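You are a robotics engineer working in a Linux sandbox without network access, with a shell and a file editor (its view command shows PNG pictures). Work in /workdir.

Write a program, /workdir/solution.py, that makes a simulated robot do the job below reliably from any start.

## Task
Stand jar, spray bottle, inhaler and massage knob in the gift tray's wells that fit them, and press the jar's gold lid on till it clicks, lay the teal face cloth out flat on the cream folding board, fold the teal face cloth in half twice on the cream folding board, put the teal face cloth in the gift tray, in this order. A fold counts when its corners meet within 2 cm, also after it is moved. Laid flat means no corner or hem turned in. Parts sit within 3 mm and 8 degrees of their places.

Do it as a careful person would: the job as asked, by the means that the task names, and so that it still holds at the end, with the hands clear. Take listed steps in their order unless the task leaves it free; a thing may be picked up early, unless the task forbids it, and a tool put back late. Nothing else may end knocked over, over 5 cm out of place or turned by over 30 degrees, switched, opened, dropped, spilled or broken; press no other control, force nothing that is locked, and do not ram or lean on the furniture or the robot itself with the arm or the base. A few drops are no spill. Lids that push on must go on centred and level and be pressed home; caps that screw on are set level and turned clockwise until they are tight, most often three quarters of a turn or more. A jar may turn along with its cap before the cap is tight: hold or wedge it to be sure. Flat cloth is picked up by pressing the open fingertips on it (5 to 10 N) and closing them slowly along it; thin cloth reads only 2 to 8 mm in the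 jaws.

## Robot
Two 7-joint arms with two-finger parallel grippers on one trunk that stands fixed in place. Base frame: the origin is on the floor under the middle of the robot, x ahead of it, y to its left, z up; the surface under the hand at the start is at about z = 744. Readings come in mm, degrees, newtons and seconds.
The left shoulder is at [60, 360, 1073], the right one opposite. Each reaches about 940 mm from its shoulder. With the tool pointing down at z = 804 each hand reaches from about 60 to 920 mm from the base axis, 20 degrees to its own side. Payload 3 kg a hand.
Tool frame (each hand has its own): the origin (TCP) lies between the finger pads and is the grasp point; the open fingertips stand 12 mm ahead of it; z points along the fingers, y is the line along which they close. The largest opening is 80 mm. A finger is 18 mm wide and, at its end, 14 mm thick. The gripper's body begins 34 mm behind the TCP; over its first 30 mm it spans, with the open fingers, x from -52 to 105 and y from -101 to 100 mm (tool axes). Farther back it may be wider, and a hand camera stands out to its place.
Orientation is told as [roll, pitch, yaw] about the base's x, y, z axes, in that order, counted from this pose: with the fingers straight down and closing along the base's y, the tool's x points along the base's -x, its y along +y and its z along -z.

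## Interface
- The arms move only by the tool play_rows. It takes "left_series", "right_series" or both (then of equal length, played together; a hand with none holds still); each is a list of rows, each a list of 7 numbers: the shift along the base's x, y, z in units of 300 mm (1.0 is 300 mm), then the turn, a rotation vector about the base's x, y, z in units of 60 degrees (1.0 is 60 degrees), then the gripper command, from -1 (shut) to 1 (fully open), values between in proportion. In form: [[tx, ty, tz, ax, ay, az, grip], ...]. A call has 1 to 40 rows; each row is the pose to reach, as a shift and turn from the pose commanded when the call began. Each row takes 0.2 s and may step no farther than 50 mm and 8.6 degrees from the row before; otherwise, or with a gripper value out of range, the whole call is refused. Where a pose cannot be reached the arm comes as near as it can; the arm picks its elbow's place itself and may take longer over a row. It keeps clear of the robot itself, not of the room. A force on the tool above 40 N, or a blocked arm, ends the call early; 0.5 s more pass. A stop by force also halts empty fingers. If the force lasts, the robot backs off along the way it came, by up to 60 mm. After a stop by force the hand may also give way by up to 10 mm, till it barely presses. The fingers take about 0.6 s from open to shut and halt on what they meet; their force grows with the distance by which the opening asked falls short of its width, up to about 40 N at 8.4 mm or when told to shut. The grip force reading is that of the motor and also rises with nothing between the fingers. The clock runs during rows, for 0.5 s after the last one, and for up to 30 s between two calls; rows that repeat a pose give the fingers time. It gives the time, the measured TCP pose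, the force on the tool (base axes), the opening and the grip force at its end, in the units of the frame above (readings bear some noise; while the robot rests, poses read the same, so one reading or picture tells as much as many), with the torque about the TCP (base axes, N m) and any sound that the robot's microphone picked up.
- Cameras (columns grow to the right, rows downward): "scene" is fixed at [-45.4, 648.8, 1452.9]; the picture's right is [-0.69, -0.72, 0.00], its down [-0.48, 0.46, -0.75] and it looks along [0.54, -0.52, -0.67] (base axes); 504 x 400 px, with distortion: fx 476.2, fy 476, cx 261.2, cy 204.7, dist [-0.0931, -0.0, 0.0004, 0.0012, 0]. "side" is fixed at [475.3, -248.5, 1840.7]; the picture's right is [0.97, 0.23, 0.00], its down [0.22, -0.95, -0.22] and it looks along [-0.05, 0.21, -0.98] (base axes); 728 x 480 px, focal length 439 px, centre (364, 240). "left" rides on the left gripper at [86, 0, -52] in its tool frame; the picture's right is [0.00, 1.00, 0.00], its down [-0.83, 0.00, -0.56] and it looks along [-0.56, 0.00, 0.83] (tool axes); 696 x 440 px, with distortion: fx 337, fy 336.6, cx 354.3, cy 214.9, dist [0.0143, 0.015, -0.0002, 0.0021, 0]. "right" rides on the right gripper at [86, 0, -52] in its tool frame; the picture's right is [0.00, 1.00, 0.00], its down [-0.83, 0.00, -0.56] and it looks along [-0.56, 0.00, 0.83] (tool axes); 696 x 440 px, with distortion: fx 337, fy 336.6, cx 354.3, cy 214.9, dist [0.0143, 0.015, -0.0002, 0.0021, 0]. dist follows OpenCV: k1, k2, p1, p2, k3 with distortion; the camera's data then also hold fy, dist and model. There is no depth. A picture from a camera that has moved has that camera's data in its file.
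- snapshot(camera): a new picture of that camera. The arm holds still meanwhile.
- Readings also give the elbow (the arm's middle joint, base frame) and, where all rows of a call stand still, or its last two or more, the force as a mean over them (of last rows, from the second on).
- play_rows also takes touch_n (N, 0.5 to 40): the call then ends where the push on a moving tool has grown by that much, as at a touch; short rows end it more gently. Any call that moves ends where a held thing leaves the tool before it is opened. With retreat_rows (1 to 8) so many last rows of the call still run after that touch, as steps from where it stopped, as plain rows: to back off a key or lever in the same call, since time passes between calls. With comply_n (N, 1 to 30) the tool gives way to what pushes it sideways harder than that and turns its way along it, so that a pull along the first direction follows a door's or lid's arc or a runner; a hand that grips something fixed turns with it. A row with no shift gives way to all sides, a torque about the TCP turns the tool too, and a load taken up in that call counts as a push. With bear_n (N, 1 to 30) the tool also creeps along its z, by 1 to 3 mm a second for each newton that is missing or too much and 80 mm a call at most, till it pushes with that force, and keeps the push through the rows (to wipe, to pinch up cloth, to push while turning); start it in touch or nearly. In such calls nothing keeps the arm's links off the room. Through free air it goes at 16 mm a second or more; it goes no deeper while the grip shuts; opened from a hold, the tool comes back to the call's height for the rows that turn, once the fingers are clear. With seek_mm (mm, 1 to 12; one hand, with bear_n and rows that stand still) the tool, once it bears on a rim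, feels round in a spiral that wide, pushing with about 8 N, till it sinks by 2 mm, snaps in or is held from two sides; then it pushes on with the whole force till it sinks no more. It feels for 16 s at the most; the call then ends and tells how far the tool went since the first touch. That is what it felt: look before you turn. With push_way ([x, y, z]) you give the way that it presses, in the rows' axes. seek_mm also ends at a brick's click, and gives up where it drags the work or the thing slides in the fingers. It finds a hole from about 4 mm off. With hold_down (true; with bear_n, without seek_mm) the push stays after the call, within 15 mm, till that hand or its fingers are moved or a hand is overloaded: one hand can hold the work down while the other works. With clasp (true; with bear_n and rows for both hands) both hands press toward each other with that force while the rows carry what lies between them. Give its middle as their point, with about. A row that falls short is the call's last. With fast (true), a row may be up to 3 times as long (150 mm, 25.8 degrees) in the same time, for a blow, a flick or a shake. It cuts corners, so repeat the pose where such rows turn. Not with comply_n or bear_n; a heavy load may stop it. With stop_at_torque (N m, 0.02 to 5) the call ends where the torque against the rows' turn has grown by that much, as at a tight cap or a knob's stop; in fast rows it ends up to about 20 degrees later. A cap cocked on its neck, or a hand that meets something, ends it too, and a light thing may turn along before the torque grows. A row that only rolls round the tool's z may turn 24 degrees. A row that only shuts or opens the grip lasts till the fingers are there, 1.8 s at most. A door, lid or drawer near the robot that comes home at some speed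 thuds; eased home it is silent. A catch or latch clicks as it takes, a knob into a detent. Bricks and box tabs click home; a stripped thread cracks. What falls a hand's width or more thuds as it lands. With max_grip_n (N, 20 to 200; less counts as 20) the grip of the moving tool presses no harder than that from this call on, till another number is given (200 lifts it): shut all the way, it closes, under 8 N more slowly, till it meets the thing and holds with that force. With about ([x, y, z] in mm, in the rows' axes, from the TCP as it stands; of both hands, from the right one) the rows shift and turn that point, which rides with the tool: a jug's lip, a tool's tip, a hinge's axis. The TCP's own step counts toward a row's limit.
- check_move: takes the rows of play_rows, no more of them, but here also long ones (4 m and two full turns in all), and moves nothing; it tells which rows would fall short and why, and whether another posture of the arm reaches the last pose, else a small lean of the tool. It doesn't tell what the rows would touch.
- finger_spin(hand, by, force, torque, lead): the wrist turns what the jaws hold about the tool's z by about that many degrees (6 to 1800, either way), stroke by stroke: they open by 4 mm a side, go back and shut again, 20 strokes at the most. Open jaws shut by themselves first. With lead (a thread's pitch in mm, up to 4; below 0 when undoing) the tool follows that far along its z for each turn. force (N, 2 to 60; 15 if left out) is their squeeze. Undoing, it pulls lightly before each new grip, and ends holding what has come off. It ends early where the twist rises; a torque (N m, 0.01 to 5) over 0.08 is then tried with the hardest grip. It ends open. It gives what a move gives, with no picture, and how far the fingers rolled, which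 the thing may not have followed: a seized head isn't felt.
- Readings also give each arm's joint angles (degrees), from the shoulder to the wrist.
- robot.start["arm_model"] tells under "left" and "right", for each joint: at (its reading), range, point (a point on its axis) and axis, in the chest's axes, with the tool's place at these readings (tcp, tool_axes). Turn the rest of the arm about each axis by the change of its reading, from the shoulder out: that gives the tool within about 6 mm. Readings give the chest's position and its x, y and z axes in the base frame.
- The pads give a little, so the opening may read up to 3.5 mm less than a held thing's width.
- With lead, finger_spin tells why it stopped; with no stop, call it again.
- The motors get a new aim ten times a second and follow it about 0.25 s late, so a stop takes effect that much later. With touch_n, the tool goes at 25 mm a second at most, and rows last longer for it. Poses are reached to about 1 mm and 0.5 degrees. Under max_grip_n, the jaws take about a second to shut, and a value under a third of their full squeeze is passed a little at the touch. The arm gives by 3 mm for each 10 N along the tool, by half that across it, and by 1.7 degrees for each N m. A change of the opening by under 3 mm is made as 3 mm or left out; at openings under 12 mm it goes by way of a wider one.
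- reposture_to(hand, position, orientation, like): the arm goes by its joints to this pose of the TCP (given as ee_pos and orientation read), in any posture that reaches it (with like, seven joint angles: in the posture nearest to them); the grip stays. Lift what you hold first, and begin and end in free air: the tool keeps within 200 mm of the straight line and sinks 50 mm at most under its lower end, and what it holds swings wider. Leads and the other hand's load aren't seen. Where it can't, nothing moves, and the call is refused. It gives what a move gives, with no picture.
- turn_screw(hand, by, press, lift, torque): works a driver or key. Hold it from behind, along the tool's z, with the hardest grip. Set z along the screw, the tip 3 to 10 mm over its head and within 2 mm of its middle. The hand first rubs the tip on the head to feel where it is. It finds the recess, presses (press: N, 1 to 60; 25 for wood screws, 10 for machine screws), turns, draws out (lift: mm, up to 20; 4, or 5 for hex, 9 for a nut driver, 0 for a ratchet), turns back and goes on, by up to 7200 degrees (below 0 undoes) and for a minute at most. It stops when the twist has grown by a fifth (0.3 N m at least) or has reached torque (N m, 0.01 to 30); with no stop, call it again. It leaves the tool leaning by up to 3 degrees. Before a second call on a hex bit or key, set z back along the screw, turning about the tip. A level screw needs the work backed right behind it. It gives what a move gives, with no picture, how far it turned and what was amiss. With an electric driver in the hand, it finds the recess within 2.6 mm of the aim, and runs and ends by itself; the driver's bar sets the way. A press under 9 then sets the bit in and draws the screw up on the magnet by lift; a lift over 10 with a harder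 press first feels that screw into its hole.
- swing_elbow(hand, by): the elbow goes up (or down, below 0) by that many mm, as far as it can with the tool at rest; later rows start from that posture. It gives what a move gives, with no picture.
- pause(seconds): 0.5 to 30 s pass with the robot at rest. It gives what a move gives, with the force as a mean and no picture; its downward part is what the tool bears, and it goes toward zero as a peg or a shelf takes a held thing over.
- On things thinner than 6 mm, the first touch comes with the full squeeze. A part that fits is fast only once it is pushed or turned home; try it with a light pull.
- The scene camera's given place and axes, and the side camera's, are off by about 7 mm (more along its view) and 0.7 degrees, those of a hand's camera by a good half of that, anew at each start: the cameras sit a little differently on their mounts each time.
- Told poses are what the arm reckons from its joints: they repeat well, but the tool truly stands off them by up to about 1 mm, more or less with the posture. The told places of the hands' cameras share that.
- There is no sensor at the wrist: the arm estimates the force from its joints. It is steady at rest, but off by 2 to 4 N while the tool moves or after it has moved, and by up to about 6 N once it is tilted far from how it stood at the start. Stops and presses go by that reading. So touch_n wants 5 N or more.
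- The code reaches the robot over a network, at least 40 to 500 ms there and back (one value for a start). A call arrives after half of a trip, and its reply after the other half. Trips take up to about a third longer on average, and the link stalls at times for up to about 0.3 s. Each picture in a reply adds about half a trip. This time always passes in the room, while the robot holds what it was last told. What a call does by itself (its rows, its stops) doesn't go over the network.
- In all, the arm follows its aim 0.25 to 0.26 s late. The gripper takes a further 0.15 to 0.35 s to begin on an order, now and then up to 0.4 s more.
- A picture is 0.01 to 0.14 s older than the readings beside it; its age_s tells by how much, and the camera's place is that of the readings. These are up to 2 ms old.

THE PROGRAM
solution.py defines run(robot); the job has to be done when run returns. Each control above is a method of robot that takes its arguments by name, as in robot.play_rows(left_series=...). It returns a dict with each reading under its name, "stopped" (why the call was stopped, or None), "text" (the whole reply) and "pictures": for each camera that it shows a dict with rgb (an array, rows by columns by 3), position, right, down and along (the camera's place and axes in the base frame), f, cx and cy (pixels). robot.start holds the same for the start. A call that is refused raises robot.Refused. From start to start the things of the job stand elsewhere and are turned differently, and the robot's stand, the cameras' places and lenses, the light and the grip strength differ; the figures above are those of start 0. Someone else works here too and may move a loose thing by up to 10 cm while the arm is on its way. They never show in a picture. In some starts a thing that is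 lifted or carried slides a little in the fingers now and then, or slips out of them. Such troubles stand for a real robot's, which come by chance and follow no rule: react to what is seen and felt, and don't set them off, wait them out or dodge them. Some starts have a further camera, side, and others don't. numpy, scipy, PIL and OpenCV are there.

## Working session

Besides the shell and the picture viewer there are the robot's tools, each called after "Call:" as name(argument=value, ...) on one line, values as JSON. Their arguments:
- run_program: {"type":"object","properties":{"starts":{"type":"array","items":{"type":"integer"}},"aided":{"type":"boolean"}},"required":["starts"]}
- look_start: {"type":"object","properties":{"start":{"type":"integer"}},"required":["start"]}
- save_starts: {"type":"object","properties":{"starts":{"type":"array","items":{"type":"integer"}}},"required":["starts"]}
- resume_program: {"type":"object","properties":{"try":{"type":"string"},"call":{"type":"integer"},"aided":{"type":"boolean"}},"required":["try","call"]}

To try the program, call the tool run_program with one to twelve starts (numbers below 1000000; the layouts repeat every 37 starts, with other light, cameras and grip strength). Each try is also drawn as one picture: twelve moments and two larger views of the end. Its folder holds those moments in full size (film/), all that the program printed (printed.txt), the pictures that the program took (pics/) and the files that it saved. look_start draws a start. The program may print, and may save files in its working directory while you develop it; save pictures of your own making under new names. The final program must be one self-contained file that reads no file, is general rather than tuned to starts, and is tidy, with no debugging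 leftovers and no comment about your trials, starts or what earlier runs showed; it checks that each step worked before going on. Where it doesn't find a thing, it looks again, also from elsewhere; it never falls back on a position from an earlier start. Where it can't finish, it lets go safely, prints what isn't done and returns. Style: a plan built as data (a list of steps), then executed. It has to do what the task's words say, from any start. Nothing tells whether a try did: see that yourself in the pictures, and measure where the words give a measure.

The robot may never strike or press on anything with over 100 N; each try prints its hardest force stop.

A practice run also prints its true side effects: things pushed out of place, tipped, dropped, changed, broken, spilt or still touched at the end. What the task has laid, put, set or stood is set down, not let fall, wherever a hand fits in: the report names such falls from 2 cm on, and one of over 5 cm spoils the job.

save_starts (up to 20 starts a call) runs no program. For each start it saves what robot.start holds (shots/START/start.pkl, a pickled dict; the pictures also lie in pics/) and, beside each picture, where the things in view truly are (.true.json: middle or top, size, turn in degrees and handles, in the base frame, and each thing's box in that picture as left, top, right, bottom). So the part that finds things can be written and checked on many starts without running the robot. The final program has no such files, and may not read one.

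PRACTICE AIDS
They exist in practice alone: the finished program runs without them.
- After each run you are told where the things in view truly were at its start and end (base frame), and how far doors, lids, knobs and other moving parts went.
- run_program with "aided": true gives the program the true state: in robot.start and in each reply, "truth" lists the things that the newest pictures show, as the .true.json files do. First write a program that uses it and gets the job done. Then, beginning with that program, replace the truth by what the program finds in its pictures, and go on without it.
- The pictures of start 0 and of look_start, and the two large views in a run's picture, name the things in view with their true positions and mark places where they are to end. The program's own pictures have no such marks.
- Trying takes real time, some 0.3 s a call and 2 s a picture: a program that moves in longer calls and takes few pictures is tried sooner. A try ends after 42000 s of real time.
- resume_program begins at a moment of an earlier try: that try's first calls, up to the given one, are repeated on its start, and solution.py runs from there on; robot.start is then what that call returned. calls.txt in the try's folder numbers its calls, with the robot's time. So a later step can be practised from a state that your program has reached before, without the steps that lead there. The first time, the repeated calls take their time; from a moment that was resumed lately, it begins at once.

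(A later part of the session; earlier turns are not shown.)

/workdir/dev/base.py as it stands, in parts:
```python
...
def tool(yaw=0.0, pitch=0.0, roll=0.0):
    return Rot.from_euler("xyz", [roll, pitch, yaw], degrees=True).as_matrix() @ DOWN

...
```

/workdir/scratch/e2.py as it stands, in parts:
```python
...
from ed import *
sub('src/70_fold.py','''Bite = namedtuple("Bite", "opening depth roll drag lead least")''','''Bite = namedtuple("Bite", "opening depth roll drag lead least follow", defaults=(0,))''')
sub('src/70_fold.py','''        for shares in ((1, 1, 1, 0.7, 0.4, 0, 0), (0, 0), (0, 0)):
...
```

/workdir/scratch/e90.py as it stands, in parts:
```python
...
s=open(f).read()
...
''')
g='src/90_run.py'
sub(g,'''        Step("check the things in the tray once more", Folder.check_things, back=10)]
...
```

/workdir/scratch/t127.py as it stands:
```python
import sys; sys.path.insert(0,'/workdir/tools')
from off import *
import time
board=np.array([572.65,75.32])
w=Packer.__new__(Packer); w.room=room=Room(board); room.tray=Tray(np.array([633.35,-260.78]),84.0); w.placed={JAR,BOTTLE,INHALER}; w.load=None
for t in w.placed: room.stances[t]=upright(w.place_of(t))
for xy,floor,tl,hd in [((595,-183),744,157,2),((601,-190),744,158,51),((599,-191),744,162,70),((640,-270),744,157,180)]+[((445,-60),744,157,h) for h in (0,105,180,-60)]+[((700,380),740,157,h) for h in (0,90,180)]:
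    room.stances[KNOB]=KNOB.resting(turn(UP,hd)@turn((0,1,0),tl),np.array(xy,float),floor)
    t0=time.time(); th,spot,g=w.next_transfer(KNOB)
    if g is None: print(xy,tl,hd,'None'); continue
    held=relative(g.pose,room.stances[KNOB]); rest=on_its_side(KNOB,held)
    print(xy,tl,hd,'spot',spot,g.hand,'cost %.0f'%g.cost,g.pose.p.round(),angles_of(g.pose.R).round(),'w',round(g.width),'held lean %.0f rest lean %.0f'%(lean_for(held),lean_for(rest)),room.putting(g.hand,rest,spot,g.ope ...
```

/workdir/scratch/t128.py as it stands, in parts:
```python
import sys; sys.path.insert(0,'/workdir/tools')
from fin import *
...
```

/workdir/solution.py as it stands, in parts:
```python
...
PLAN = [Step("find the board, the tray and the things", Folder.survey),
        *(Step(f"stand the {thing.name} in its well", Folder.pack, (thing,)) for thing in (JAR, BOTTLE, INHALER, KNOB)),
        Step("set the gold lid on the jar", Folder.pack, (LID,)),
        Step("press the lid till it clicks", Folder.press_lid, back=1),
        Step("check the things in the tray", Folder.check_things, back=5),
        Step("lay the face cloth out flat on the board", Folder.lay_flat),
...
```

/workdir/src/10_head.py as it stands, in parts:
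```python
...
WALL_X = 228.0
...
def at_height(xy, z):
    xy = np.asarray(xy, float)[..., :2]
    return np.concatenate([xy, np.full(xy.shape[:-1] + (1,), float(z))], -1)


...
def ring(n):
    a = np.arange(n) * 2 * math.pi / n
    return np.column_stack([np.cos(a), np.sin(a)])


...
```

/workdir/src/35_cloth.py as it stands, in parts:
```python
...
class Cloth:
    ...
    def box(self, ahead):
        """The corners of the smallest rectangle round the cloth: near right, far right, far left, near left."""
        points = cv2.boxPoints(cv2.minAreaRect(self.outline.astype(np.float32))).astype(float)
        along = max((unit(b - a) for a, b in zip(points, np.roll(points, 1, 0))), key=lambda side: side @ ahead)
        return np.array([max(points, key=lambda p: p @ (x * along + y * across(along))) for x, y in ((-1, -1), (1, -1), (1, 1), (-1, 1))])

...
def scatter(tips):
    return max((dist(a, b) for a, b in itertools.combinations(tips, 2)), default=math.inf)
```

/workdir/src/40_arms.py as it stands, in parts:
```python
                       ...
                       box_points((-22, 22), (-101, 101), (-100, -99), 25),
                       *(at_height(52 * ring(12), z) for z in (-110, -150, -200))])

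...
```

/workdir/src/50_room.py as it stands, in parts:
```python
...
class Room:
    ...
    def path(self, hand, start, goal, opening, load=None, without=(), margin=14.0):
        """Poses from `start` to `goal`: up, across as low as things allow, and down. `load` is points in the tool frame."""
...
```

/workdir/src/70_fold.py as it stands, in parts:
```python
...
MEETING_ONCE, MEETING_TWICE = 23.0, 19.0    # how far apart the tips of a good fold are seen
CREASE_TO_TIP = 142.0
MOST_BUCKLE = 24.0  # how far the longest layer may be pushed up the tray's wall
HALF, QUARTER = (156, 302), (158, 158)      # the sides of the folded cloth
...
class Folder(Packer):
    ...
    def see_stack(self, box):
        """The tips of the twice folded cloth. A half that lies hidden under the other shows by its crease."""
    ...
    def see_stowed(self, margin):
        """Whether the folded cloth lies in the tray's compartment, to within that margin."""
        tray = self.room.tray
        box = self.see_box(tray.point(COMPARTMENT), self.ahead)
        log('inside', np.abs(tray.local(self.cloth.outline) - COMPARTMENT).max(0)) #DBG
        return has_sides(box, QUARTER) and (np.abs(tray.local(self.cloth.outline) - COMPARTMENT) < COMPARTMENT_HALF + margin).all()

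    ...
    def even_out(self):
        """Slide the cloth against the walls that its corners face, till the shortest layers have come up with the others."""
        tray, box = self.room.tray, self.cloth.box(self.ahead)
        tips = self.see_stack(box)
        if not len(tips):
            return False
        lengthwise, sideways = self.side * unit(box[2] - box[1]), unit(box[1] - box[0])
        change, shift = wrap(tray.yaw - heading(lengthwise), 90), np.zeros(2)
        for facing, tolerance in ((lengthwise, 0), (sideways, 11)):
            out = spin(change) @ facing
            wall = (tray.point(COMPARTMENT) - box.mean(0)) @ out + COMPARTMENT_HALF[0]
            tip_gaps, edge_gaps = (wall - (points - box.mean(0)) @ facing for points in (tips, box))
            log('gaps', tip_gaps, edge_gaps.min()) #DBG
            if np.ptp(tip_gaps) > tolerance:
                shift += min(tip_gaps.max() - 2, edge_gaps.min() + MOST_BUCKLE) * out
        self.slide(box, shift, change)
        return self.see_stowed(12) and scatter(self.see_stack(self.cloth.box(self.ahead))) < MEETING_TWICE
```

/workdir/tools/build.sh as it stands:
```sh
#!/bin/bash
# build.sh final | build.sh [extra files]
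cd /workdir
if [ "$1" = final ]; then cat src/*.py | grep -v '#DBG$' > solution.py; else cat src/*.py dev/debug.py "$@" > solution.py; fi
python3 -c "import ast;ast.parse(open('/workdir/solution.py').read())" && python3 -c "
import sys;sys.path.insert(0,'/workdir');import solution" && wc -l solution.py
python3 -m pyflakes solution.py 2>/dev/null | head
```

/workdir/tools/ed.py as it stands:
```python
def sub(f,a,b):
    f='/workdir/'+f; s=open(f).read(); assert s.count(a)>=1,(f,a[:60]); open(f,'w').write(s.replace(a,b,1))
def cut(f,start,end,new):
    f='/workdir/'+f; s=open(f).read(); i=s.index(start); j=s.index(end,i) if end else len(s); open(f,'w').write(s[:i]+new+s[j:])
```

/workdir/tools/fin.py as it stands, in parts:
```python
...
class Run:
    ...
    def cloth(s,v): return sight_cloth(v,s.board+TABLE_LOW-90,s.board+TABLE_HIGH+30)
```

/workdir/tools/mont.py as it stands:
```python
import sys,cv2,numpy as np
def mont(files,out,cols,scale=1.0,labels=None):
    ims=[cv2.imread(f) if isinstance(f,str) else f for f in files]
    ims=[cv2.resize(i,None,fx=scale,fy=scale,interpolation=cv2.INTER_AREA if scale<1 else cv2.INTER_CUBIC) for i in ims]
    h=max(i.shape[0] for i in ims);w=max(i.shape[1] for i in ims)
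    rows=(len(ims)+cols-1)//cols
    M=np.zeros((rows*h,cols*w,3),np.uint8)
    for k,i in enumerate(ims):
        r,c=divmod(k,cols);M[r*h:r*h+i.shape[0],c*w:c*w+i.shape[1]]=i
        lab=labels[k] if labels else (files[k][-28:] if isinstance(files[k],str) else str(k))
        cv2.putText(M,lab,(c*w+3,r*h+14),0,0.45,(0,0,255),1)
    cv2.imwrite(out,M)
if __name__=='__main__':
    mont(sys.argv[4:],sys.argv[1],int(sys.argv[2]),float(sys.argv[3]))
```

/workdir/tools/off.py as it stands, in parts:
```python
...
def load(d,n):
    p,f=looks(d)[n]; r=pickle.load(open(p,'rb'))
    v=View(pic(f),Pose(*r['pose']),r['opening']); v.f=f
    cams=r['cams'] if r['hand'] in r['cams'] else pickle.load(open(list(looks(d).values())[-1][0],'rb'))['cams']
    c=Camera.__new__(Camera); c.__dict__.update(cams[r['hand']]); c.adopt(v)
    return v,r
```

```bash
cd /workdir; cat > dev/which.json <<'EOF'
[{"run":"051_start175","clock":628.3,"tray":[596.49,-11.37,-84],"placed":5,"ahead":[1,0.1],"side":1,"steps":[12],"limit":150},
 {"run":"051_start179","clock":614.8,"tray":[649.21,-298.58,-88],"placed":5,"ahead":[1,0.05],"side":1,"steps":[12],"limit":150},
 {"run":"051_start177","clock":301.0,"tray":[633.35,-260.78,84],"placed":3,"steps":[4],"limit":600}]
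EOF
sed -n 141,146p runs/051_start177/calls.txt; tools/build.sh dev/resume3.py; python3 -c "
import solution as s
print([ (k,p.words) for k,p in enumerate(s.PLAN)][12], s.PLAN[4].words)"
```

```text
141 296.9 s snapshot
142 298.1 s play_rows
143 301.0 s play_rows
144 301.3 s snapshot
145 304.6 s play_rows
146 304.8 s snapshot
2469 solution.py
(12, "even out its edges against the tray's wall") stand the massage knob in its well
```

Call:
resume_program(try="051_start175", call=257, aided=true)

```text
start 175: the program ran to its end; ended at 782 s after 42 calls; force stops 0; side effects: none; picture: runs/052_start175/film.png
truly, at the start (base frame, mm): brown gift tray middle [594.0, -11.0, 755.0], turned -83.0 degrees; green balm jar middle [604.0, 686.0, 759.0], turned -154.0 degrees; sealed spray bottle middle [717.0, 693.0, 779.0], turned 151.0 degrees; white inhaler stick middle [514.0, 553.0, 773.0], turned 110.0 degrees; wooden massage knob middle [662.0, 762.0, 769.0], turned 77.0 degrees; gold lid middle [708.0, 621.0, 748.0], turned 155.0 degrees; teal face cloth middle [444.0, 647.0, 763.0], its own corners [[537.0, 663.0, 743.0], [420.0, 588.0, 743.0], [415.0, 520.0, 743.0], [512.0, 718.0, 743.0]], 27% lying open; cream folding board top [572.0, 325.0, 744.0], turned -90.0 degrees; gift tray top [562.0, -15.0, 744.0], turned -83.0 degrees; open bottle of rub middle [165.0, 936.0, 771.0], turned -43.0 degrees; open bottle of rub middle [225.0, 936.0, 771.0], turned 4.0 degrees; open bottle of rub middle [285.0, 936.0, 771.0], turned 51.0 degrees; small blue tray middle [225.0, 965.0, 747.0], turned -90.0 degrees; open bottle of rub middle [165.0, 994.0, 771.0], turned 98.0 degrees; open bottle of rub middle [225.0, 994.0, 771.0], turned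 145.0 degrees; open bottle of rub middle [285.0, 994.0, 771.0], turned -168.0 degrees
truly, at the end (base frame, mm): brown gift tray middle [595.0, -12.0, 755.0], turned -83.0 degrees; green balm jar middle [685.0, 69.0, 763.0], turned 165.0 degrees; sealed spray bottle middle [690.0, 16.0, 783.0], turned 81.0 degrees; white inhaler stick middle [696.0, -27.0, 777.0], turned 51.0 degrees; wooden massage knob middle [702.0, -71.0, 773.0], turned -4.0 degrees; gold lid middle [685.0, 69.0, 782.0], turned 84.0 degrees; teal face cloth middle [547.0, 2.0, 761.0], its own corners [[548.0, 118.0, 745.0], [517.0, 68.0, 773.0], [620.0, 49.0, 751.0], [657.0, 10.0, 747.0]], 31% lying open; cream folding board top [572.0, 325.0, 744.0], turned -90.0 degrees; gift tray top [563.0, -16.0, 744.0], turned -83.0 degrees; red inhaler box middle [429.0, -439.0, 781.0], turned 0.0 degrees; yellow balm box middle [425.0, -371.0, 781.0], turned 0.0 degrees; small brown order carton left bottom flap middle [373.0, -590.0, 748.0], turned to 0.0 degrees (shut 90.0, open 0.0); purple roll-on box middle [429.0, -303.0, 781.0], turned 0.0 degrees; small brown order carton front bottom flap middle [369.0, -615.0, 742.0], turned to 0.0 degrees (shut 90.0, open 0.0); small brown order carton left wall middle [460.0, -590.0, 748.0], turned to 2.0 degrees (shut 90.0, open 0.0); small brown order carton middle [460.0, -615.0, 742.0], turned -90.0 degrees
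truly, parts that move: small brown order carton left wall turns from 90 (shut) to 0 (open) degrees: 2 at the start, 2 to 2 on the way, 2 at the end; small brown order carton left top flap turns from 90 (shut) to 0 (open) degrees: 0 at the start, 0 to 0 on the way, 0 at the end; small brown order carton front top flap turns from 90 (shut) to 0 (open) degrees: 0 at the start, 0 to 0 on the way, 0 at the end; small brown order carton left bottom flap turns from 90 (shut) to 0 (open) degrees: 0 at the start, 0 to 0 on the way, 0 at the end; small brown order carton front bottom flap turns from 90 (shut) to 0 (open) degrees: 0 at the start, 0 to 0 on the way, 0 at the end
^^^^^^^^^^^^^^^^^^^^^^^^^^^^^^^^^^^^^^^^^^^^^^
  File "solution.py", line 2379, in call
    if r.get('clock', 0) > _last.get('limit', 1700): raise KeyboardInterrupt('time limit')
                                                     ^^^^^^^^^^^^^^^^^^^^^^^^^^^^^^^^^^^^^
KeyboardInterrupt: time limit
```

```bash
cd /workdir; ls runs | tail -3; cut -c1-260 runs/052_start175/log.txt | head -70
```

```text
051_start184
051_start185
052_start175
resumed {'run': '051_start175', 'clock': 628.3, 'tray': [596.49, -11.37, -84], 'placed': 5, 'ahead': [1, 0.1], 'side': 1, 'steps': [12], 'limit': 150} 625.2
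> see_tray
#1 [626.6 +2s] 2  R [664.4, -4.5, 961.2] [0.0, 12.0, -0.1] w79.9 g0.0 F[1.0, 0.9, 1.9] J[22, 41, 10, 74, 0, 76, 30] 
#2 look right ([[548.0, 118.0, 745.0], [517.0, 68.0, 773.0], [620.0, 49.0, 751.0], [657.0, 10.0, 747.0]], 0.31, 790.0)
> note_tray View
tray by things [596.3 -11.5 -83.4] [ 0.1 -0.4  0.4  0.4 -0.3  0.4 -0.3 -0.4]
< note_tray True
< see_tray View
> see_cloth [563.6 -15.3]
#3 [631.8 +10s] 17  R [330.3, -479.9, 1100.4] [0.0, -0.1, 0.1] w79.9 g0.0 F[1.1, 0.8, 1.4] J[-5, -51, -16, 156, -13, 74, -12] 
#4 [636.4 +9s] 18  L [584.6, -16.4, 1114.5] [0.3, 21.7, 0.2] w79.5 g0.0 F[-0.8, 3.0, -1.8] J[38, 32, -9, 66, 15, 102, 30] 
#5 look left ([[548.0, 118.0, 745.0], [517.0, 68.0, 773.0], [620.0, 49.0, 751.0], [657.0, 10.0, 747.0]], 0.31, 790.0)
< see_cloth Cloth(area 0.32 whole True [660.6   7.3]170/-100 [624.9  49.9]-96/174 [549.7 122.4]-54/-144)
box [484.5 -92.2] [670.4 -43.1] [623.  136.6] [437.1  87.5] 192.31231470081684 185.79481589482796 27897.75
inside [132.  110.6]
> see_tray
#6 [644.2 +16s] 18  L [329.6, 560.4, 1099.5] [-0.1, 0.4, 0.2] w79.5 g0.0 F[0.6, 0.3, -3.3] J[10, -52, -38, 149, -30, 78, -9] 
#7 [648.5 +11s] 17  R [664.6, -4.8, 961.1] [0.1, 11.8, 0.1] w79.9 g0.2 F[0.6, 0.3, -0.2] J[22, 41, 10, 74, 0, 76, 30] 
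#8 look right ([[548.0, 118.0, 745.0], [517.0, 68.0, 773.0], [620.0, 49.0, 751.0], [657.0, 10.0, 747.0]], 0.31, 790.0)
> note_tray View
tray by things [596.  -11.8 -83.3] [ 0.2 -0.4  0.4  0.4 -0.3  0.3 -0.3 -0.2]
< note_tray True
< see_tray View
> see_cloth [563.2 -15.6]
#9 [653.7 +9s] 17  R [330.0, -480.4, 1099.9] [0.1, 0.2, -0.1] w79.9 g0.0 F[-1.0, 1.6, 0.4] J[-5, -50, -16, 156, -12, 74, -12] 
#10 [659.0 +10s] 18  L [583.9, -14.4, 1113.7] [-0.2, 21.8, -0.2] w79.5 g0.0 F[1.1, 1.2, -0.8] J[38, 31, -9, 66, 16, 102, 30] 
#11 look left ([[548.0, 118.0, 745.0], [517.0, 68.0, 773.0], [620.0, 49.0, 751.0], [657.0, 10.0, 747.0]], 0.31, 790.0)
< see_cloth Cloth(area 0.32 whole True [660.1   7.6]169/-101 [549.  122.6]-54/-144 [625.   49.6]-97/173)
box [484.4 -91.8] [670.  -42.8] [622.6 136.8] [437.   87.8] 191.99714865036674 185.71342287259196 27821.25
inside [132.8 110.1]
> see_tray
#12 [668.2 +20s] 18  L [330.7, 559.4, 1100.0] [0.1, 0.2, 0.2] w79.5 g0.0 F[0.2, 0.9, -0.7] J[11, -52, -38, 149, -30, 78, -8] 
#13 [672.5 +9s] 17  R [664.3, -4.3, 960.8] [-0.2, 11.9, 0.1] w79.9 g0.0 F[0.3, 0.9, 0.7] J[22, 41, 10, 74, -1, 76, 30] 
#14 look right ([[548.0, 118.0, 745.0], [517.0, 68.0, 773.0], [620.0, 49.0, 751.0], [657.0, 10.0, 747.0]], 0.31, 790.0)
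> note_tray View
tray by things [596.1 -11.2 -83.3] [ 0.1 -0.4  0.4  0.3 -0.3  0.3 -0.3 -0.3]
< note_tray True
< see_tray View
> see_cloth [563.3 -15. ]
#15 [677.6 +12s] 17  R [330.2, -480.9, 1100.2] [0.1, -0.1, -0.4] w79.9 g0.1 F[1.5, 1.0, 0.9] J[-6, -51, -16, 156, -12, 74, -12] 
#16 [682.2 +9s] 18  L [583.7, -14.9, 1113.7] [0.0, 21.6, -0.3] w79.5 g0.0 F[0.0, 2.6, -1.1] J[40, 31, -12, 66, 16, 102, 29] 
#17 look left ([[548.0, 118.0, 745.0], [517.0, 68.0, 773.0], [620.0, 49.0, 751.0], [657.0, 10.0, 747.0]], 0.31, 790.0)
< see_cloth Cloth(area 0.32 whole True [660.6   7.5]170/-100 [625.5  49.6]-96/174 [549.7 122.4]-54/-144)
box [484.5 -92.2] [670.5 -43.1] [623.  136.6] [437.1  87.5] 192.30051074115488 185.79942430201572 27893.25
inside [131.7 110.4]
> see_tray
#18 [691.0 +17s] 18  L [330.0, 560.5, 1100.3] [-0.3, 0.5, -0.1] w79.5 g0.1 F[1.8, -0.4, -1.0] J[11, -52, -39, 149, -30, 79, -8] 
#19 [695.3 +8s] 17  R [664.8, -4.0, 961.5] [0.3, 12.1, 0.3] w79.9 g0.1 F[-0.1, 1.4, 1.3] J[22, 41, 10, 73, 0, 76, 30] 
#20 look right ([[548.0, 118.0, 745.0], [517.0, 68.0, 773.0], [620.0, 49.0, 751.0], [657.0, 10.0, 747.0]], 0.31, 790.0)
> note_tray View
tray by things [596.4 -10.9 -83.4] [ 0.1 -0.4  0.4  0.3 -0.3  0.4 -0.2 -0.3]
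< note_tray True
< see_tray View
> see_cloth [563.6 -14.7]
#21 [701.2 +9s] 17  R [330.8, -479.8, 1099.7] [-0.1, 0.1, 0.1] w79.9 g0.2 F[1.2, -0.1, -0.2] J[-6, -50, -15, 156, -12, 74, -12] 
#22 [705.6 +7s] 18  L [583.3, -14.7, 1113.3] [0.1, 21.8, 0.1] w79.5 g0.0 F[-1.0, 2.2, -1.5] J[40, 31, -12, 66, 17, 102, 29] 
#23 look left ([[548.0, 118.0, 745.0], [517.0, 68.0, 773.0], [620.0, 49.0, 751.0], [657.0, 10.0, 747.0]], 0.31, 790.0)
< see_cloth Cloth(area 0.32 whole True [660.3   8.3]170/-100 [549.  123.1]-54/-144 [624.5  49.6]-98/172)
box [483.5 -91.7] [670.  -43.1] [623.  136.9] [436.6  88.3] 192.70565108974978 186.0367558126607 27911.25
inside [132.5 111.5]
> see_tray
#24 [714.1 +16s] 18  L [330.8, 560.1, 1100.0] [0.0, -0.1, 0.0] w79.5 g0.1 F[0.6, 0.6, -1.2] J[12, -53, -39, 149, -31, 78, -8] 
#25 [719.0 +9s] 16  R [664.3, -5.9, 962.2] [-0.1, 11.7, -0.3] w79.9 g0.0 F[0.4, 1.6, -0.4] J[22, 40, 11, 74, -1, 76, 31] 
#26 look right ([[548.0, 118.0, 745.0], [517.0, 68.0, 773.0], [620.0, 49.0, 751.0], [657.0, 10.0, 747.0]], 0.31, 790.0)
> note_tray View
tray by things [596.5 -11.3 -83.4] [ 0.2 -0.3  0.5  0.2 -0.3  0.6 -0.3 -0.5]
< note_tray True
< see_tray View
> see_cloth [563.8 -15.1]
#27 [724.5 +12s] 16  R [329.8, -478.9, 1099.1] [0.1, 0.1, 0.1] w79.9 g0.1 F[0.1, 1.2, -0.4] J[-6, -51, -15, 156, -12, 74, -12] 
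```

```bash
cd /workdir; ls -l --time-style=full-iso runs/052_start175 | awk '{print $6,$7,$9}' | sed -n '2,9p'; ls -l --time-style=full-iso dev/which.json; head -5 runs/052_start175/calls.txt; paste <(head -257 runs/051_start175/calls.txt) <(head -257 runs/052_start175/calls.txt) | awk 'NR%16==1'; ls runs/049_start140 runs/050_start140 | grep -v '^v' ; head -3 runs/050_start140/log.txt | cut -c1-200; ls runs | tail -40 | tr '\n' ' '
```

```text
1970-01-01 00:00:00.000000000 calls.txt
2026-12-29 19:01:28.615727712 film
1970-01-01 00:00:00.000000000 film.png
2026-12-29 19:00:49.055726349 log.txt
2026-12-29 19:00:32.081574960 pics
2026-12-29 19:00:49.059726349 printed.txt
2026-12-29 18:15:22.462745626 solution.py
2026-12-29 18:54:48.939679144 v002.pkl
-rw-r--r-- 1 agent agent 357 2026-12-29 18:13:55.595629385 +0000 dev/which.json
1 3.5 s play_rows
2 3.7 s snapshot
3 4.1 s snapshot
4 6.8 s play_rows
5 10.2 s play_rows
1 3.5 s play_rows	1 3.5 s play_rows
17 37.8 s snapshot	17 37.8 s snapshot
33 63.9 s snapshot	33 63.9 s snapshot
49 92.5 s snapshot	49 92.5 s snapshot
65 121.4 s snapshot	65 121.4 s snapshot
81 153.3 s snapshot	81 153.3 s snapshot
97 181.0 s play_rows	97 181.0 s play_rows
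113 223.4 s play_rows	113 223.4 s play_rows
129 271.8 s play_rows	129 271.8 s play_rows
145 314.4 s play_rows	145 314.1 s play_rows
161 361.6 s play_rows	161 361.7 s play_rows
177 409.6 s play_rows	177 409.5 s play_rows
193 454.5 s play_rows	193 453.8 s play_rows
209 510.1 s snapshot	209 504.5 s snapshot
225 549.0 s snapshot	225 545.9 s snapshot
241 583.0 s snapshot	241 579.8 s snapshot
257 628.3 s snapshot	257 625.2 s snapshot
runs/049_start140:
calls.txt
film
film.png
log.txt
pics
printed.txt
solution.py

runs/050_start140:
calls.txt
film
film.png
log.txt
pics
printed.txt
solution.py
resumed from /workdir/runs/048_start140 145.8
> pack massage knob
> next_transfer massage knob
044_start118 044_start119 044_start121 044_start122 044_start123 044_start126 044_start127 044_start131 044_start132 044_start133 045_start127 046_start127 047_start131 048_start134 048_start135 048_start136 048_start137 048_start138 048_start139 048_start140 048_start141 048_start142 048_start143 048_start144 048_start145 049_start140 050_start140 051_start174 051_start175 051_start176 051_start177 051_start178 051_start179 051_start180 051_start181 051_start182 051_start183 051_start184 051_start185 052_start175 
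```

```bash
cd /workdir; python3 - <<'EOF'
import sys; sys.path.insert(0,'/workdir/tools')
from ed import *
sub('src/70_fold.py','''        return self.see_stowed(12) and scatter(self.see_stack(self.cloth.box(self.ahead))) < MEETING_TWICE
''','''        limit = MEETING_TWICE - max(RESERVE - self.setbacks, 0)
        return self.see_stowed(12) and scatter(self.see_stack(self.cloth.box(self.ahead))) < limit
''')
sub('src/70_fold.py','''CREASE_TO_TIP = 142.0
''','''RESERVE = 3.0       # in the tray they are to lie closer by this much, less a millimetre for each setback
CREASE_TO_TIP = 142.0
''')
sub('src/90_run.py','''even out its edges against the tray's wall"''','''even out its edges against the tray's walls"''')
EOF
tools/build.sh dev/resume3.py
```

```text
2471 solution.py
```

Call:
resume_program(try="051_start177", call=143, aided=false)

```text
start 177: the program ran to its end; ended at 477 s after 65 calls; force stops 0; side effects: none; picture: runs/053_start177/film.png
truly, at the start (base frame, mm): brown gift tray middle [633.0, -262.0, 755.0], turned 84.0 degrees; green balm jar middle [756.0, 478.0, 759.0], turned -73.0 degrees; sealed spray bottle middle [690.0, 498.0, 779.0], turned -164.0 degrees; white inhaler stick middle [761.0, 565.0, 773.0], turned 40.0 degrees; wooden massage knob middle [556.0, 331.0, 769.0], turned 26.0 degrees; gold lid middle [645.0, 411.0, 748.0], turned 73.0 degrees; teal face cloth middle [481.0, 380.0, 763.0], its own corners [[573.0, 428.0, 743.0], [551.0, 347.0, 743.0], [445.0, 246.0, 755.0], [506.0, 463.0, 761.0]], 30% lying open; cream folding board top [572.0, 75.0, 744.0], turned -90.0 degrees; gift tray top [665.0, -265.0, 744.0], turned 84.0 degrees
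truly, at the end (base frame, mm): brown gift tray middle [633.0, -262.0, 755.0], turned 84.0 degrees; green balm jar middle [527.0, -320.0, 763.0], turned -154.0 degrees; sealed spray bottle middle [533.0, -267.0, 783.0], turned 126.0 degrees; white inhaler stick middle [539.0, -223.0, 777.0], turned 161.0 degrees; wooden massage knob middle [542.0, -179.0, 773.0], turned 174.0 degrees; gold lid middle [645.0, 411.0, 748.0], turned 73.0 degrees; teal face cloth middle [504.0, 196.0, 762.0], its own corners [[600.0, 283.0, 748.0], [460.0, 258.0, 756.0], [529.0, 239.0, 751.0], [455.0, 64.0, 748.0]], 33% lying open; cream folding board top [572.0, 75.0, 744.0], turned -90.0 degrees; gift tray top [665.0, -265.0, 744.0], turned 84.0 degrees; blue spray box middle [425.0, -485.0, 781.0], turned 0.0 degrees; purple roll-on box middle [429.0, -553.0, 781.0], turned 0.0 degrees; open bottle of rub middle [285.0, 686.0, 771.0], turned 51.0 degrees; yellow balm box middle [425.0, -621.0, 781.0], turned 0.0 degrees; open bottle of rub middle [225.0, 686.0, 771.0], turned 4.0 degrees; open bottle of rub middle [285.0, 744.0, 771.0], turned -168.0 degrees; red inhaler box middle [429.0, -689.0, 781.0], turned 0.0 degrees
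```

```bash
cd /workdir; grep -E '^(resumed|examine|> take|< take|< next|> set_down|> put_in|< accept|< pack|> nudge|EXC)' runs/053_start177/log.txt | cut -c1-170; sed -n 140,144p runs/053_start177/calls.txt
```

```text
resumed {'run': '051_start177', 'clock': 301.0, 'tray': [633.35, -260.78, 84], 'placed': 3, 'steps': [4], 'limit': 600} 301.0
examine 2.9682068444348486 [ 594.7 -184.   774.9] 156.67289196155156 4.557596245354144
< next_transfer (massage knob, [442.7 -44.7 744. ], G(39,right,[ 5. 50.],w24/40))
> take massage knob G(39,right,[ 5. 50.],w24/40)
< take False
< next_transfer (massage knob, [442.7 -44.7 744. ], G(36,left,[-172.  -12.],w24/40))
> take massage knob G(36,left,[-172.  -12.],w24/40)
< take True
> set_down [442.7 -44.7 744. ]
examine 2.99685534591195 [439.3 -48.8 761.1] 81.23081652272741 101.03645681026137
< next_transfer (massage knob, [442.7 -44.7 744. ], G(41,left,[-79. -12.],w37/53))
> take massage knob G(41,left,[-79. -12.],w37/53)
< take True
> set_down [442.7 -44.7 744. ]
< next_transfer (massage knob, None, G(0,left,[-50.   0.],w37/53))
> take massage knob G(0,left,[-50.   0.],w37/53)
< take True
> put_in_well
< accept True
< pack True
140 296.7 s play_rows
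141 296.9 s snapshot
142 298.1 s play_rows
143 301.0 s play_rows
144 302.1 s play_rows
```

View /workdir/runs/053_start177/film.png

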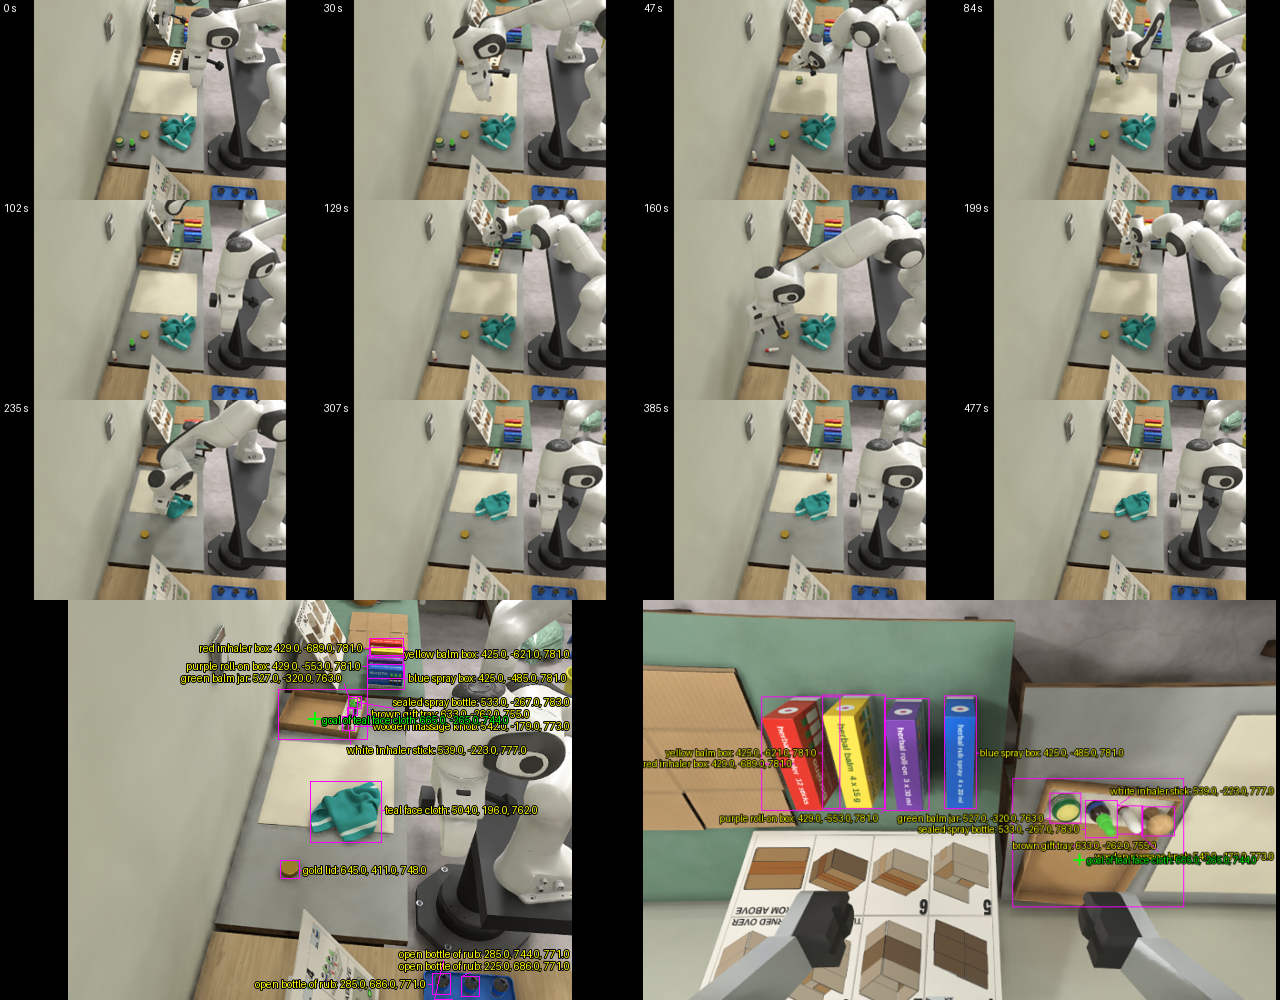

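```bash
cd /workdir; sed -n '/^> take/,/^< take/p' runs/053_start177/log.txt | head -18 | cut -c1-220
```

```text
> take massage knob G(39,right,[ 5. 50.],w24/40)
#7 [346.7 +16s] 13  R [573.5, -184.0, 875.5] [-0.2, 45.2, 9.0] w40.0 g0.1 F[2.9, -0.9, -0.8] J[13, 42, 5, 86, 3, 97, 8] stopped in row 13 (right hand): the arm was blocked; the commanded pose is now the measured one
#8 look right
#9 [348.5 +4s] 3  R [573.5, -184.0, 933.5] [-0.2, 45.1, 9.0] w40.0 g0.1 F[4.2, -0.2, -0.6] J[12, 37, 5, 85, 3, 103, 8] 
< take False
> take massage knob G(36,left,[-172.  -12.],w24/40)
#10 [351.5 +7s] 1  R [574.0, -184.0, 945.4] [-0.2, 45.2, 9.0] w40.0 g0.1 F[3.4, -1.5, -1.3] J[12, 36, 5, 84, 3, 104, 9] 
#11 [355.5 +9s] 12  R [330.4, -479.2, 1100.9] [0.1, 0.1, 0.0] w79.9 g0.1 F[0.4, 0.3, -1.6] J[-8, -50, -13, 156, -11, 74, -14] 
#12 [362.0 +16s] 23  L [562.7, -112.0, 883.7] [-0.3, -10.8, -155.6] w40.0 g0.0 F[0.2, -0.1, 0.0] J[45, 40, -5, 88, 15, 58, -123] 
#13 [363.5 +4s] 4  L [586.8, -184.4, 852.1] [0.4, -12.0, -171.9] w40.0 g0.1 F[0.5, 0.1, 1.1] J[45, 60, -2, 56, 12, 72, -133] 
#14 look left
#15 [365.2 +4s] 2  L [587.7, -183.4, 825.5] [-0.1, -11.9, -171.8] w40.0 g0.0 F[0.3, 0.0, 0.1] J[45, 62, -2, 55, 12, 70, -133] 
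#16 [367.2 +5s] 2 {'touch_n': 9} L [587.7, -184.1, 793.1] [-0.1, -11.9, -172.3] w40.0 g0.1 F[-1.5, 0.4, -0.2] J[45, 66, -1, 53, 11, 69, -133] 
#17 [368.6 +5s] 1  L [587.6, -184.2, 793.4] [-0.1, -11.9, -172.3] w23.1 g37.8 F[-1.5, 0.3, 0.0] J[45, 66, -1, 53, 11, 69, -133] 
#18 look left
< take True
> take massage knob G(41,left,[-79. -12.],w37/53)
#31 [416.7 +13s] 13  R [330.1, -479.6, 1100.0] [0.3, 0.0, 0.2] w79.9 g0.0 F[0.1, 0.2, -0.7] J[-14, -49, -8, 156, -6, 73, -18] 
```

```bash
cd /workdir; cat > scratch/t129.py <<'EOF'
import sys; sys.path.insert(0,'/workdir/tools')
from off import *
rows=[]
for d in sorted(glob.glob('/workdir/runs/0[3-5]*')):
    if not os.path.exists(d+'/log.txt'): continue
    ps=sorted(glob.glob(d+'/v*.pkl'))
    if not ps: continue
    b=pickle.load(open(ps[-1],'rb')).get('board')
    if b is None: continue
    wall=b[0]+WALL_X
    for l in open(d+'/log.txt'):
        if not l.startswith('#'): continue
        for m in re.finditer(r' ([LR]) \[([^\]]+)\] \[([^\]]+)\] w',l):
            p=np.array(eval(m[2])); ro,pi,ya=eval(m[3]); R=tool(ya,pi,ro)
            s=-R[0,2]
            if s<0.1 and 'blocked' not in l: continue
            back=p[0]+270*s+52*math.sqrt(1-s*s)-wall
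            rows.append((back,math.degrees(math.asin(s)),'blocked' in l,os.path.basename(d),l.split()[0],m[1],p,(ya,pi,ro)))
print(len(rows),'blocked',sum(r[2] for r in rows))
for r in sorted(rows,key=lambda r:-r[0])[:14]: print('%.0f lean %.0f'%r[:2],*r[2:])
print()
for r in [r for r in rows if r[2]][-14:]: print('%.0f lean %.0f'%r[:2],*r[2:])
EOF
python3 scratch/t129.py
```

```text
2598 blocked 11
17 lean 23 True 043_start88 #293 L [663.4   8.5 985.8] (-28.6, 23.6, -4.9)
17 lean 23 True 043_start88 #319 L [662.    7.9 987.6] (-28.1, 23.9, -4.9)
16 lean 23 False 043_start88 #339 L [661.6   7.7 987.8] (-27.7, 24.0, -4.8)
16 lean 23 False 043_start88 #340 L [661.6   7.7 987.8] (-27.7, 24.0, -4.8)
16 lean 19 True 043_start88 #360 L [ 679.    19.  1070.2] (-18.5, 17.8, -7.3)
16 lean 24 True 043_start88 #342 L [660.9   7.4 988.7] (-28.3, 24.1, -5.1)
16 lean 23 False 043_start88 #334 L [661.9   7.6 987.6] (-27.8, 23.9, -4.8)
16 lean 23 False 043_start88 #335 L [661.9   7.6 987.6] (-27.8, 23.9, -4.8)
16 lean 23 False 043_start88 #336 L [661.9   7.6 987.6] (-27.8, 23.9, -4.8)
16 lean 23 False 043_start88 #337 L [661.9   7.6 987.6] (-27.8, 23.9, -4.8)
16 lean 16 False 043_start88 #366 L [ 690.6   32.9 1126.4] (-10.6, 14.8, -11.1)
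16 lean 24 True 043_start88 #341 L [660.6   7.2 988.8] (-28.2, 24.1, -5.2)
16 lean 24 True 043_start88 #356 L [ 658.6   11.8 1012.5] (-26.9, 24.2, -5.7)
16 lean 23 True 043_start88 #294 L [662.6   8.3 986.1] (-28.6, 23.7, -4.9)

17 lean 23 True 043_start88 #293 L [663.4   8.5 985.8] (-28.6, 23.6, -4.9)
16 lean 23 True 043_start88 #294 L [662.6   8.3 986.1] (-28.6, 23.7, -4.9)
17 lean 23 True 043_start88 #319 L [662.    7.9 987.6] (-28.1, 23.9, -4.9)
16 lean 24 True 043_start88 #341 L [660.6   7.2 988.8] (-28.2, 24.1, -5.2)
16 lean 24 True 043_start88 #342 L [660.9   7.4 988.7] (-28.3, 24.1, -5.1)
16 lean 24 True 043_start88 #352 L [660.6   6.6 989.4] (-28.3, 24.1, -5.1)
16 lean 24 True 043_start88 #354 L [659.7   6.9 988.6] (-28.2, 24.3, -5.1)
16 lean 24 True 043_start88 #356 L [ 658.6   11.8 1012.5] (-26.9, 24.2, -5.7)
16 lean 19 True 043_start88 #360 L [ 679.    19.  1070.2] (-18.5, 17.8, -7.3)
4 lean 8 True 043_start88 #372 L [ 713.4   77.6 1209.9] (6.1, 11.3, -20.8)
-1 lean 44 True 053_start177 #7 R [ 573.5 -184.   875.5] (9.0, 45.2, -0.2)
```

```bash
cd /workdir; cat >> scratch/t129.py <<'EOF'
print()
ok=[r for r in rows if r[3]!='043_start88' and not r[2]]
for lo in range(5,65,10):
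    b=sorted([r for r in ok if lo<=r[1]<lo+10],key=lambda r:-r[0])
    print(lo,len(b),[round(r[0]) for r in b[:8]])
EOF
python3 scratch/t129.py | tail -6
```

```text
5 1030 [-4, -5, -6, -6, -6, -6, -6, -7]
15 1419 [9, 9, 9, 8, 7, 7, 7, 7]
25 15 [-45, -46, -46, -46, -46, -47, -47, -47]
35 13 [0, -1, -126, -127, -127, -127, -128, -128]
45 16 [-104, -105, -105, -105, -109, -109, -109, -109]
55 11 [-91, -91, -91, -91, -92, -105, -105, -106]
```

```bash
cd /workdir; python3 - <<'EOF'
import sys; sys.path.insert(0,'/workdir/tools')
from ed import *
sub('src/40_arms.py','''*(at_height(52 * ring(12), z) for z in (-110, -150, -200))])''','''*(at_height(radius * ring(12), z) for radius, z in ((52, -110), (52, -150), (52, -200), (32, -290)))])''')
EOF
timeout 300 python3 scratch/t127.py | cut -c1-130; tools/build.sh
```

```text
(595, -183) 157 2 spot [442.65  75.32 744.  ] right cost 50 [ 587. -183.  792.] [ 2. 35.  0.] w 24 held lean 122 rest lean 32 Putt
(601, -190) 158 51 spot [442.65 -44.68 744.  ] right cost 32 [ 596. -196.  792.] [51. 50.  0.] w 24 held lean 108 rest lean 18 Put
(599, -191) 162 70 spot [442.65 -44.68 744.  ] right cost 32 [ 597. -197.  792.] [80. 58.  0.] w 24 held lean 104 rest lean 14 Put
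(640, -270) 157 180 spot [442.65 -44.68 744.  ] right cost 88 [ 648. -270.  802.] [ 22. -22.   0.] w 24 held lean -137 rest lean -
(445, -60) 157 0 spot [442.65 -44.68 744.  ] right cost 31 [437. -60. 792.] [ 0. 58.  0.] w 24 held lean 99 rest lean 9 Putting(co
(445, -60) 157 105 spot [442.65 -44.68 744.  ] right cost 32 [447. -68. 792.] [105.  58.  -0.] w 24 held lean 99 rest lean 9 Putti
(445, -60) 157 180 spot [532.65 -44.68 744.  ] left cost 21 [453. -60. 792.] [  0. -38.   0.] w 24 held lean -119 rest lean -29 Pu
(445, -60) 157 -60 spot [532.65 -44.68 744.  ] left cost 32 [441. -53. 792.] [-60.  58.   0.] w 24 held lean 99 rest lean 9 Puttin
(700, 380) 157 0 None
(700, 380) 157 90 spot [442.65  75.32 744.  ] left cost 129 [700. 376. 789.] [-68. -38.   0.] w 24 held lean -121 rest lean -31 Pu
(700, 380) 157 180 spot [442.65  75.32 744.  ] left cost 11 [708. 380. 788.] [  0. -22.   0.] w 24 held lean -135 rest lean -45 Pu
2439 solution.py
```

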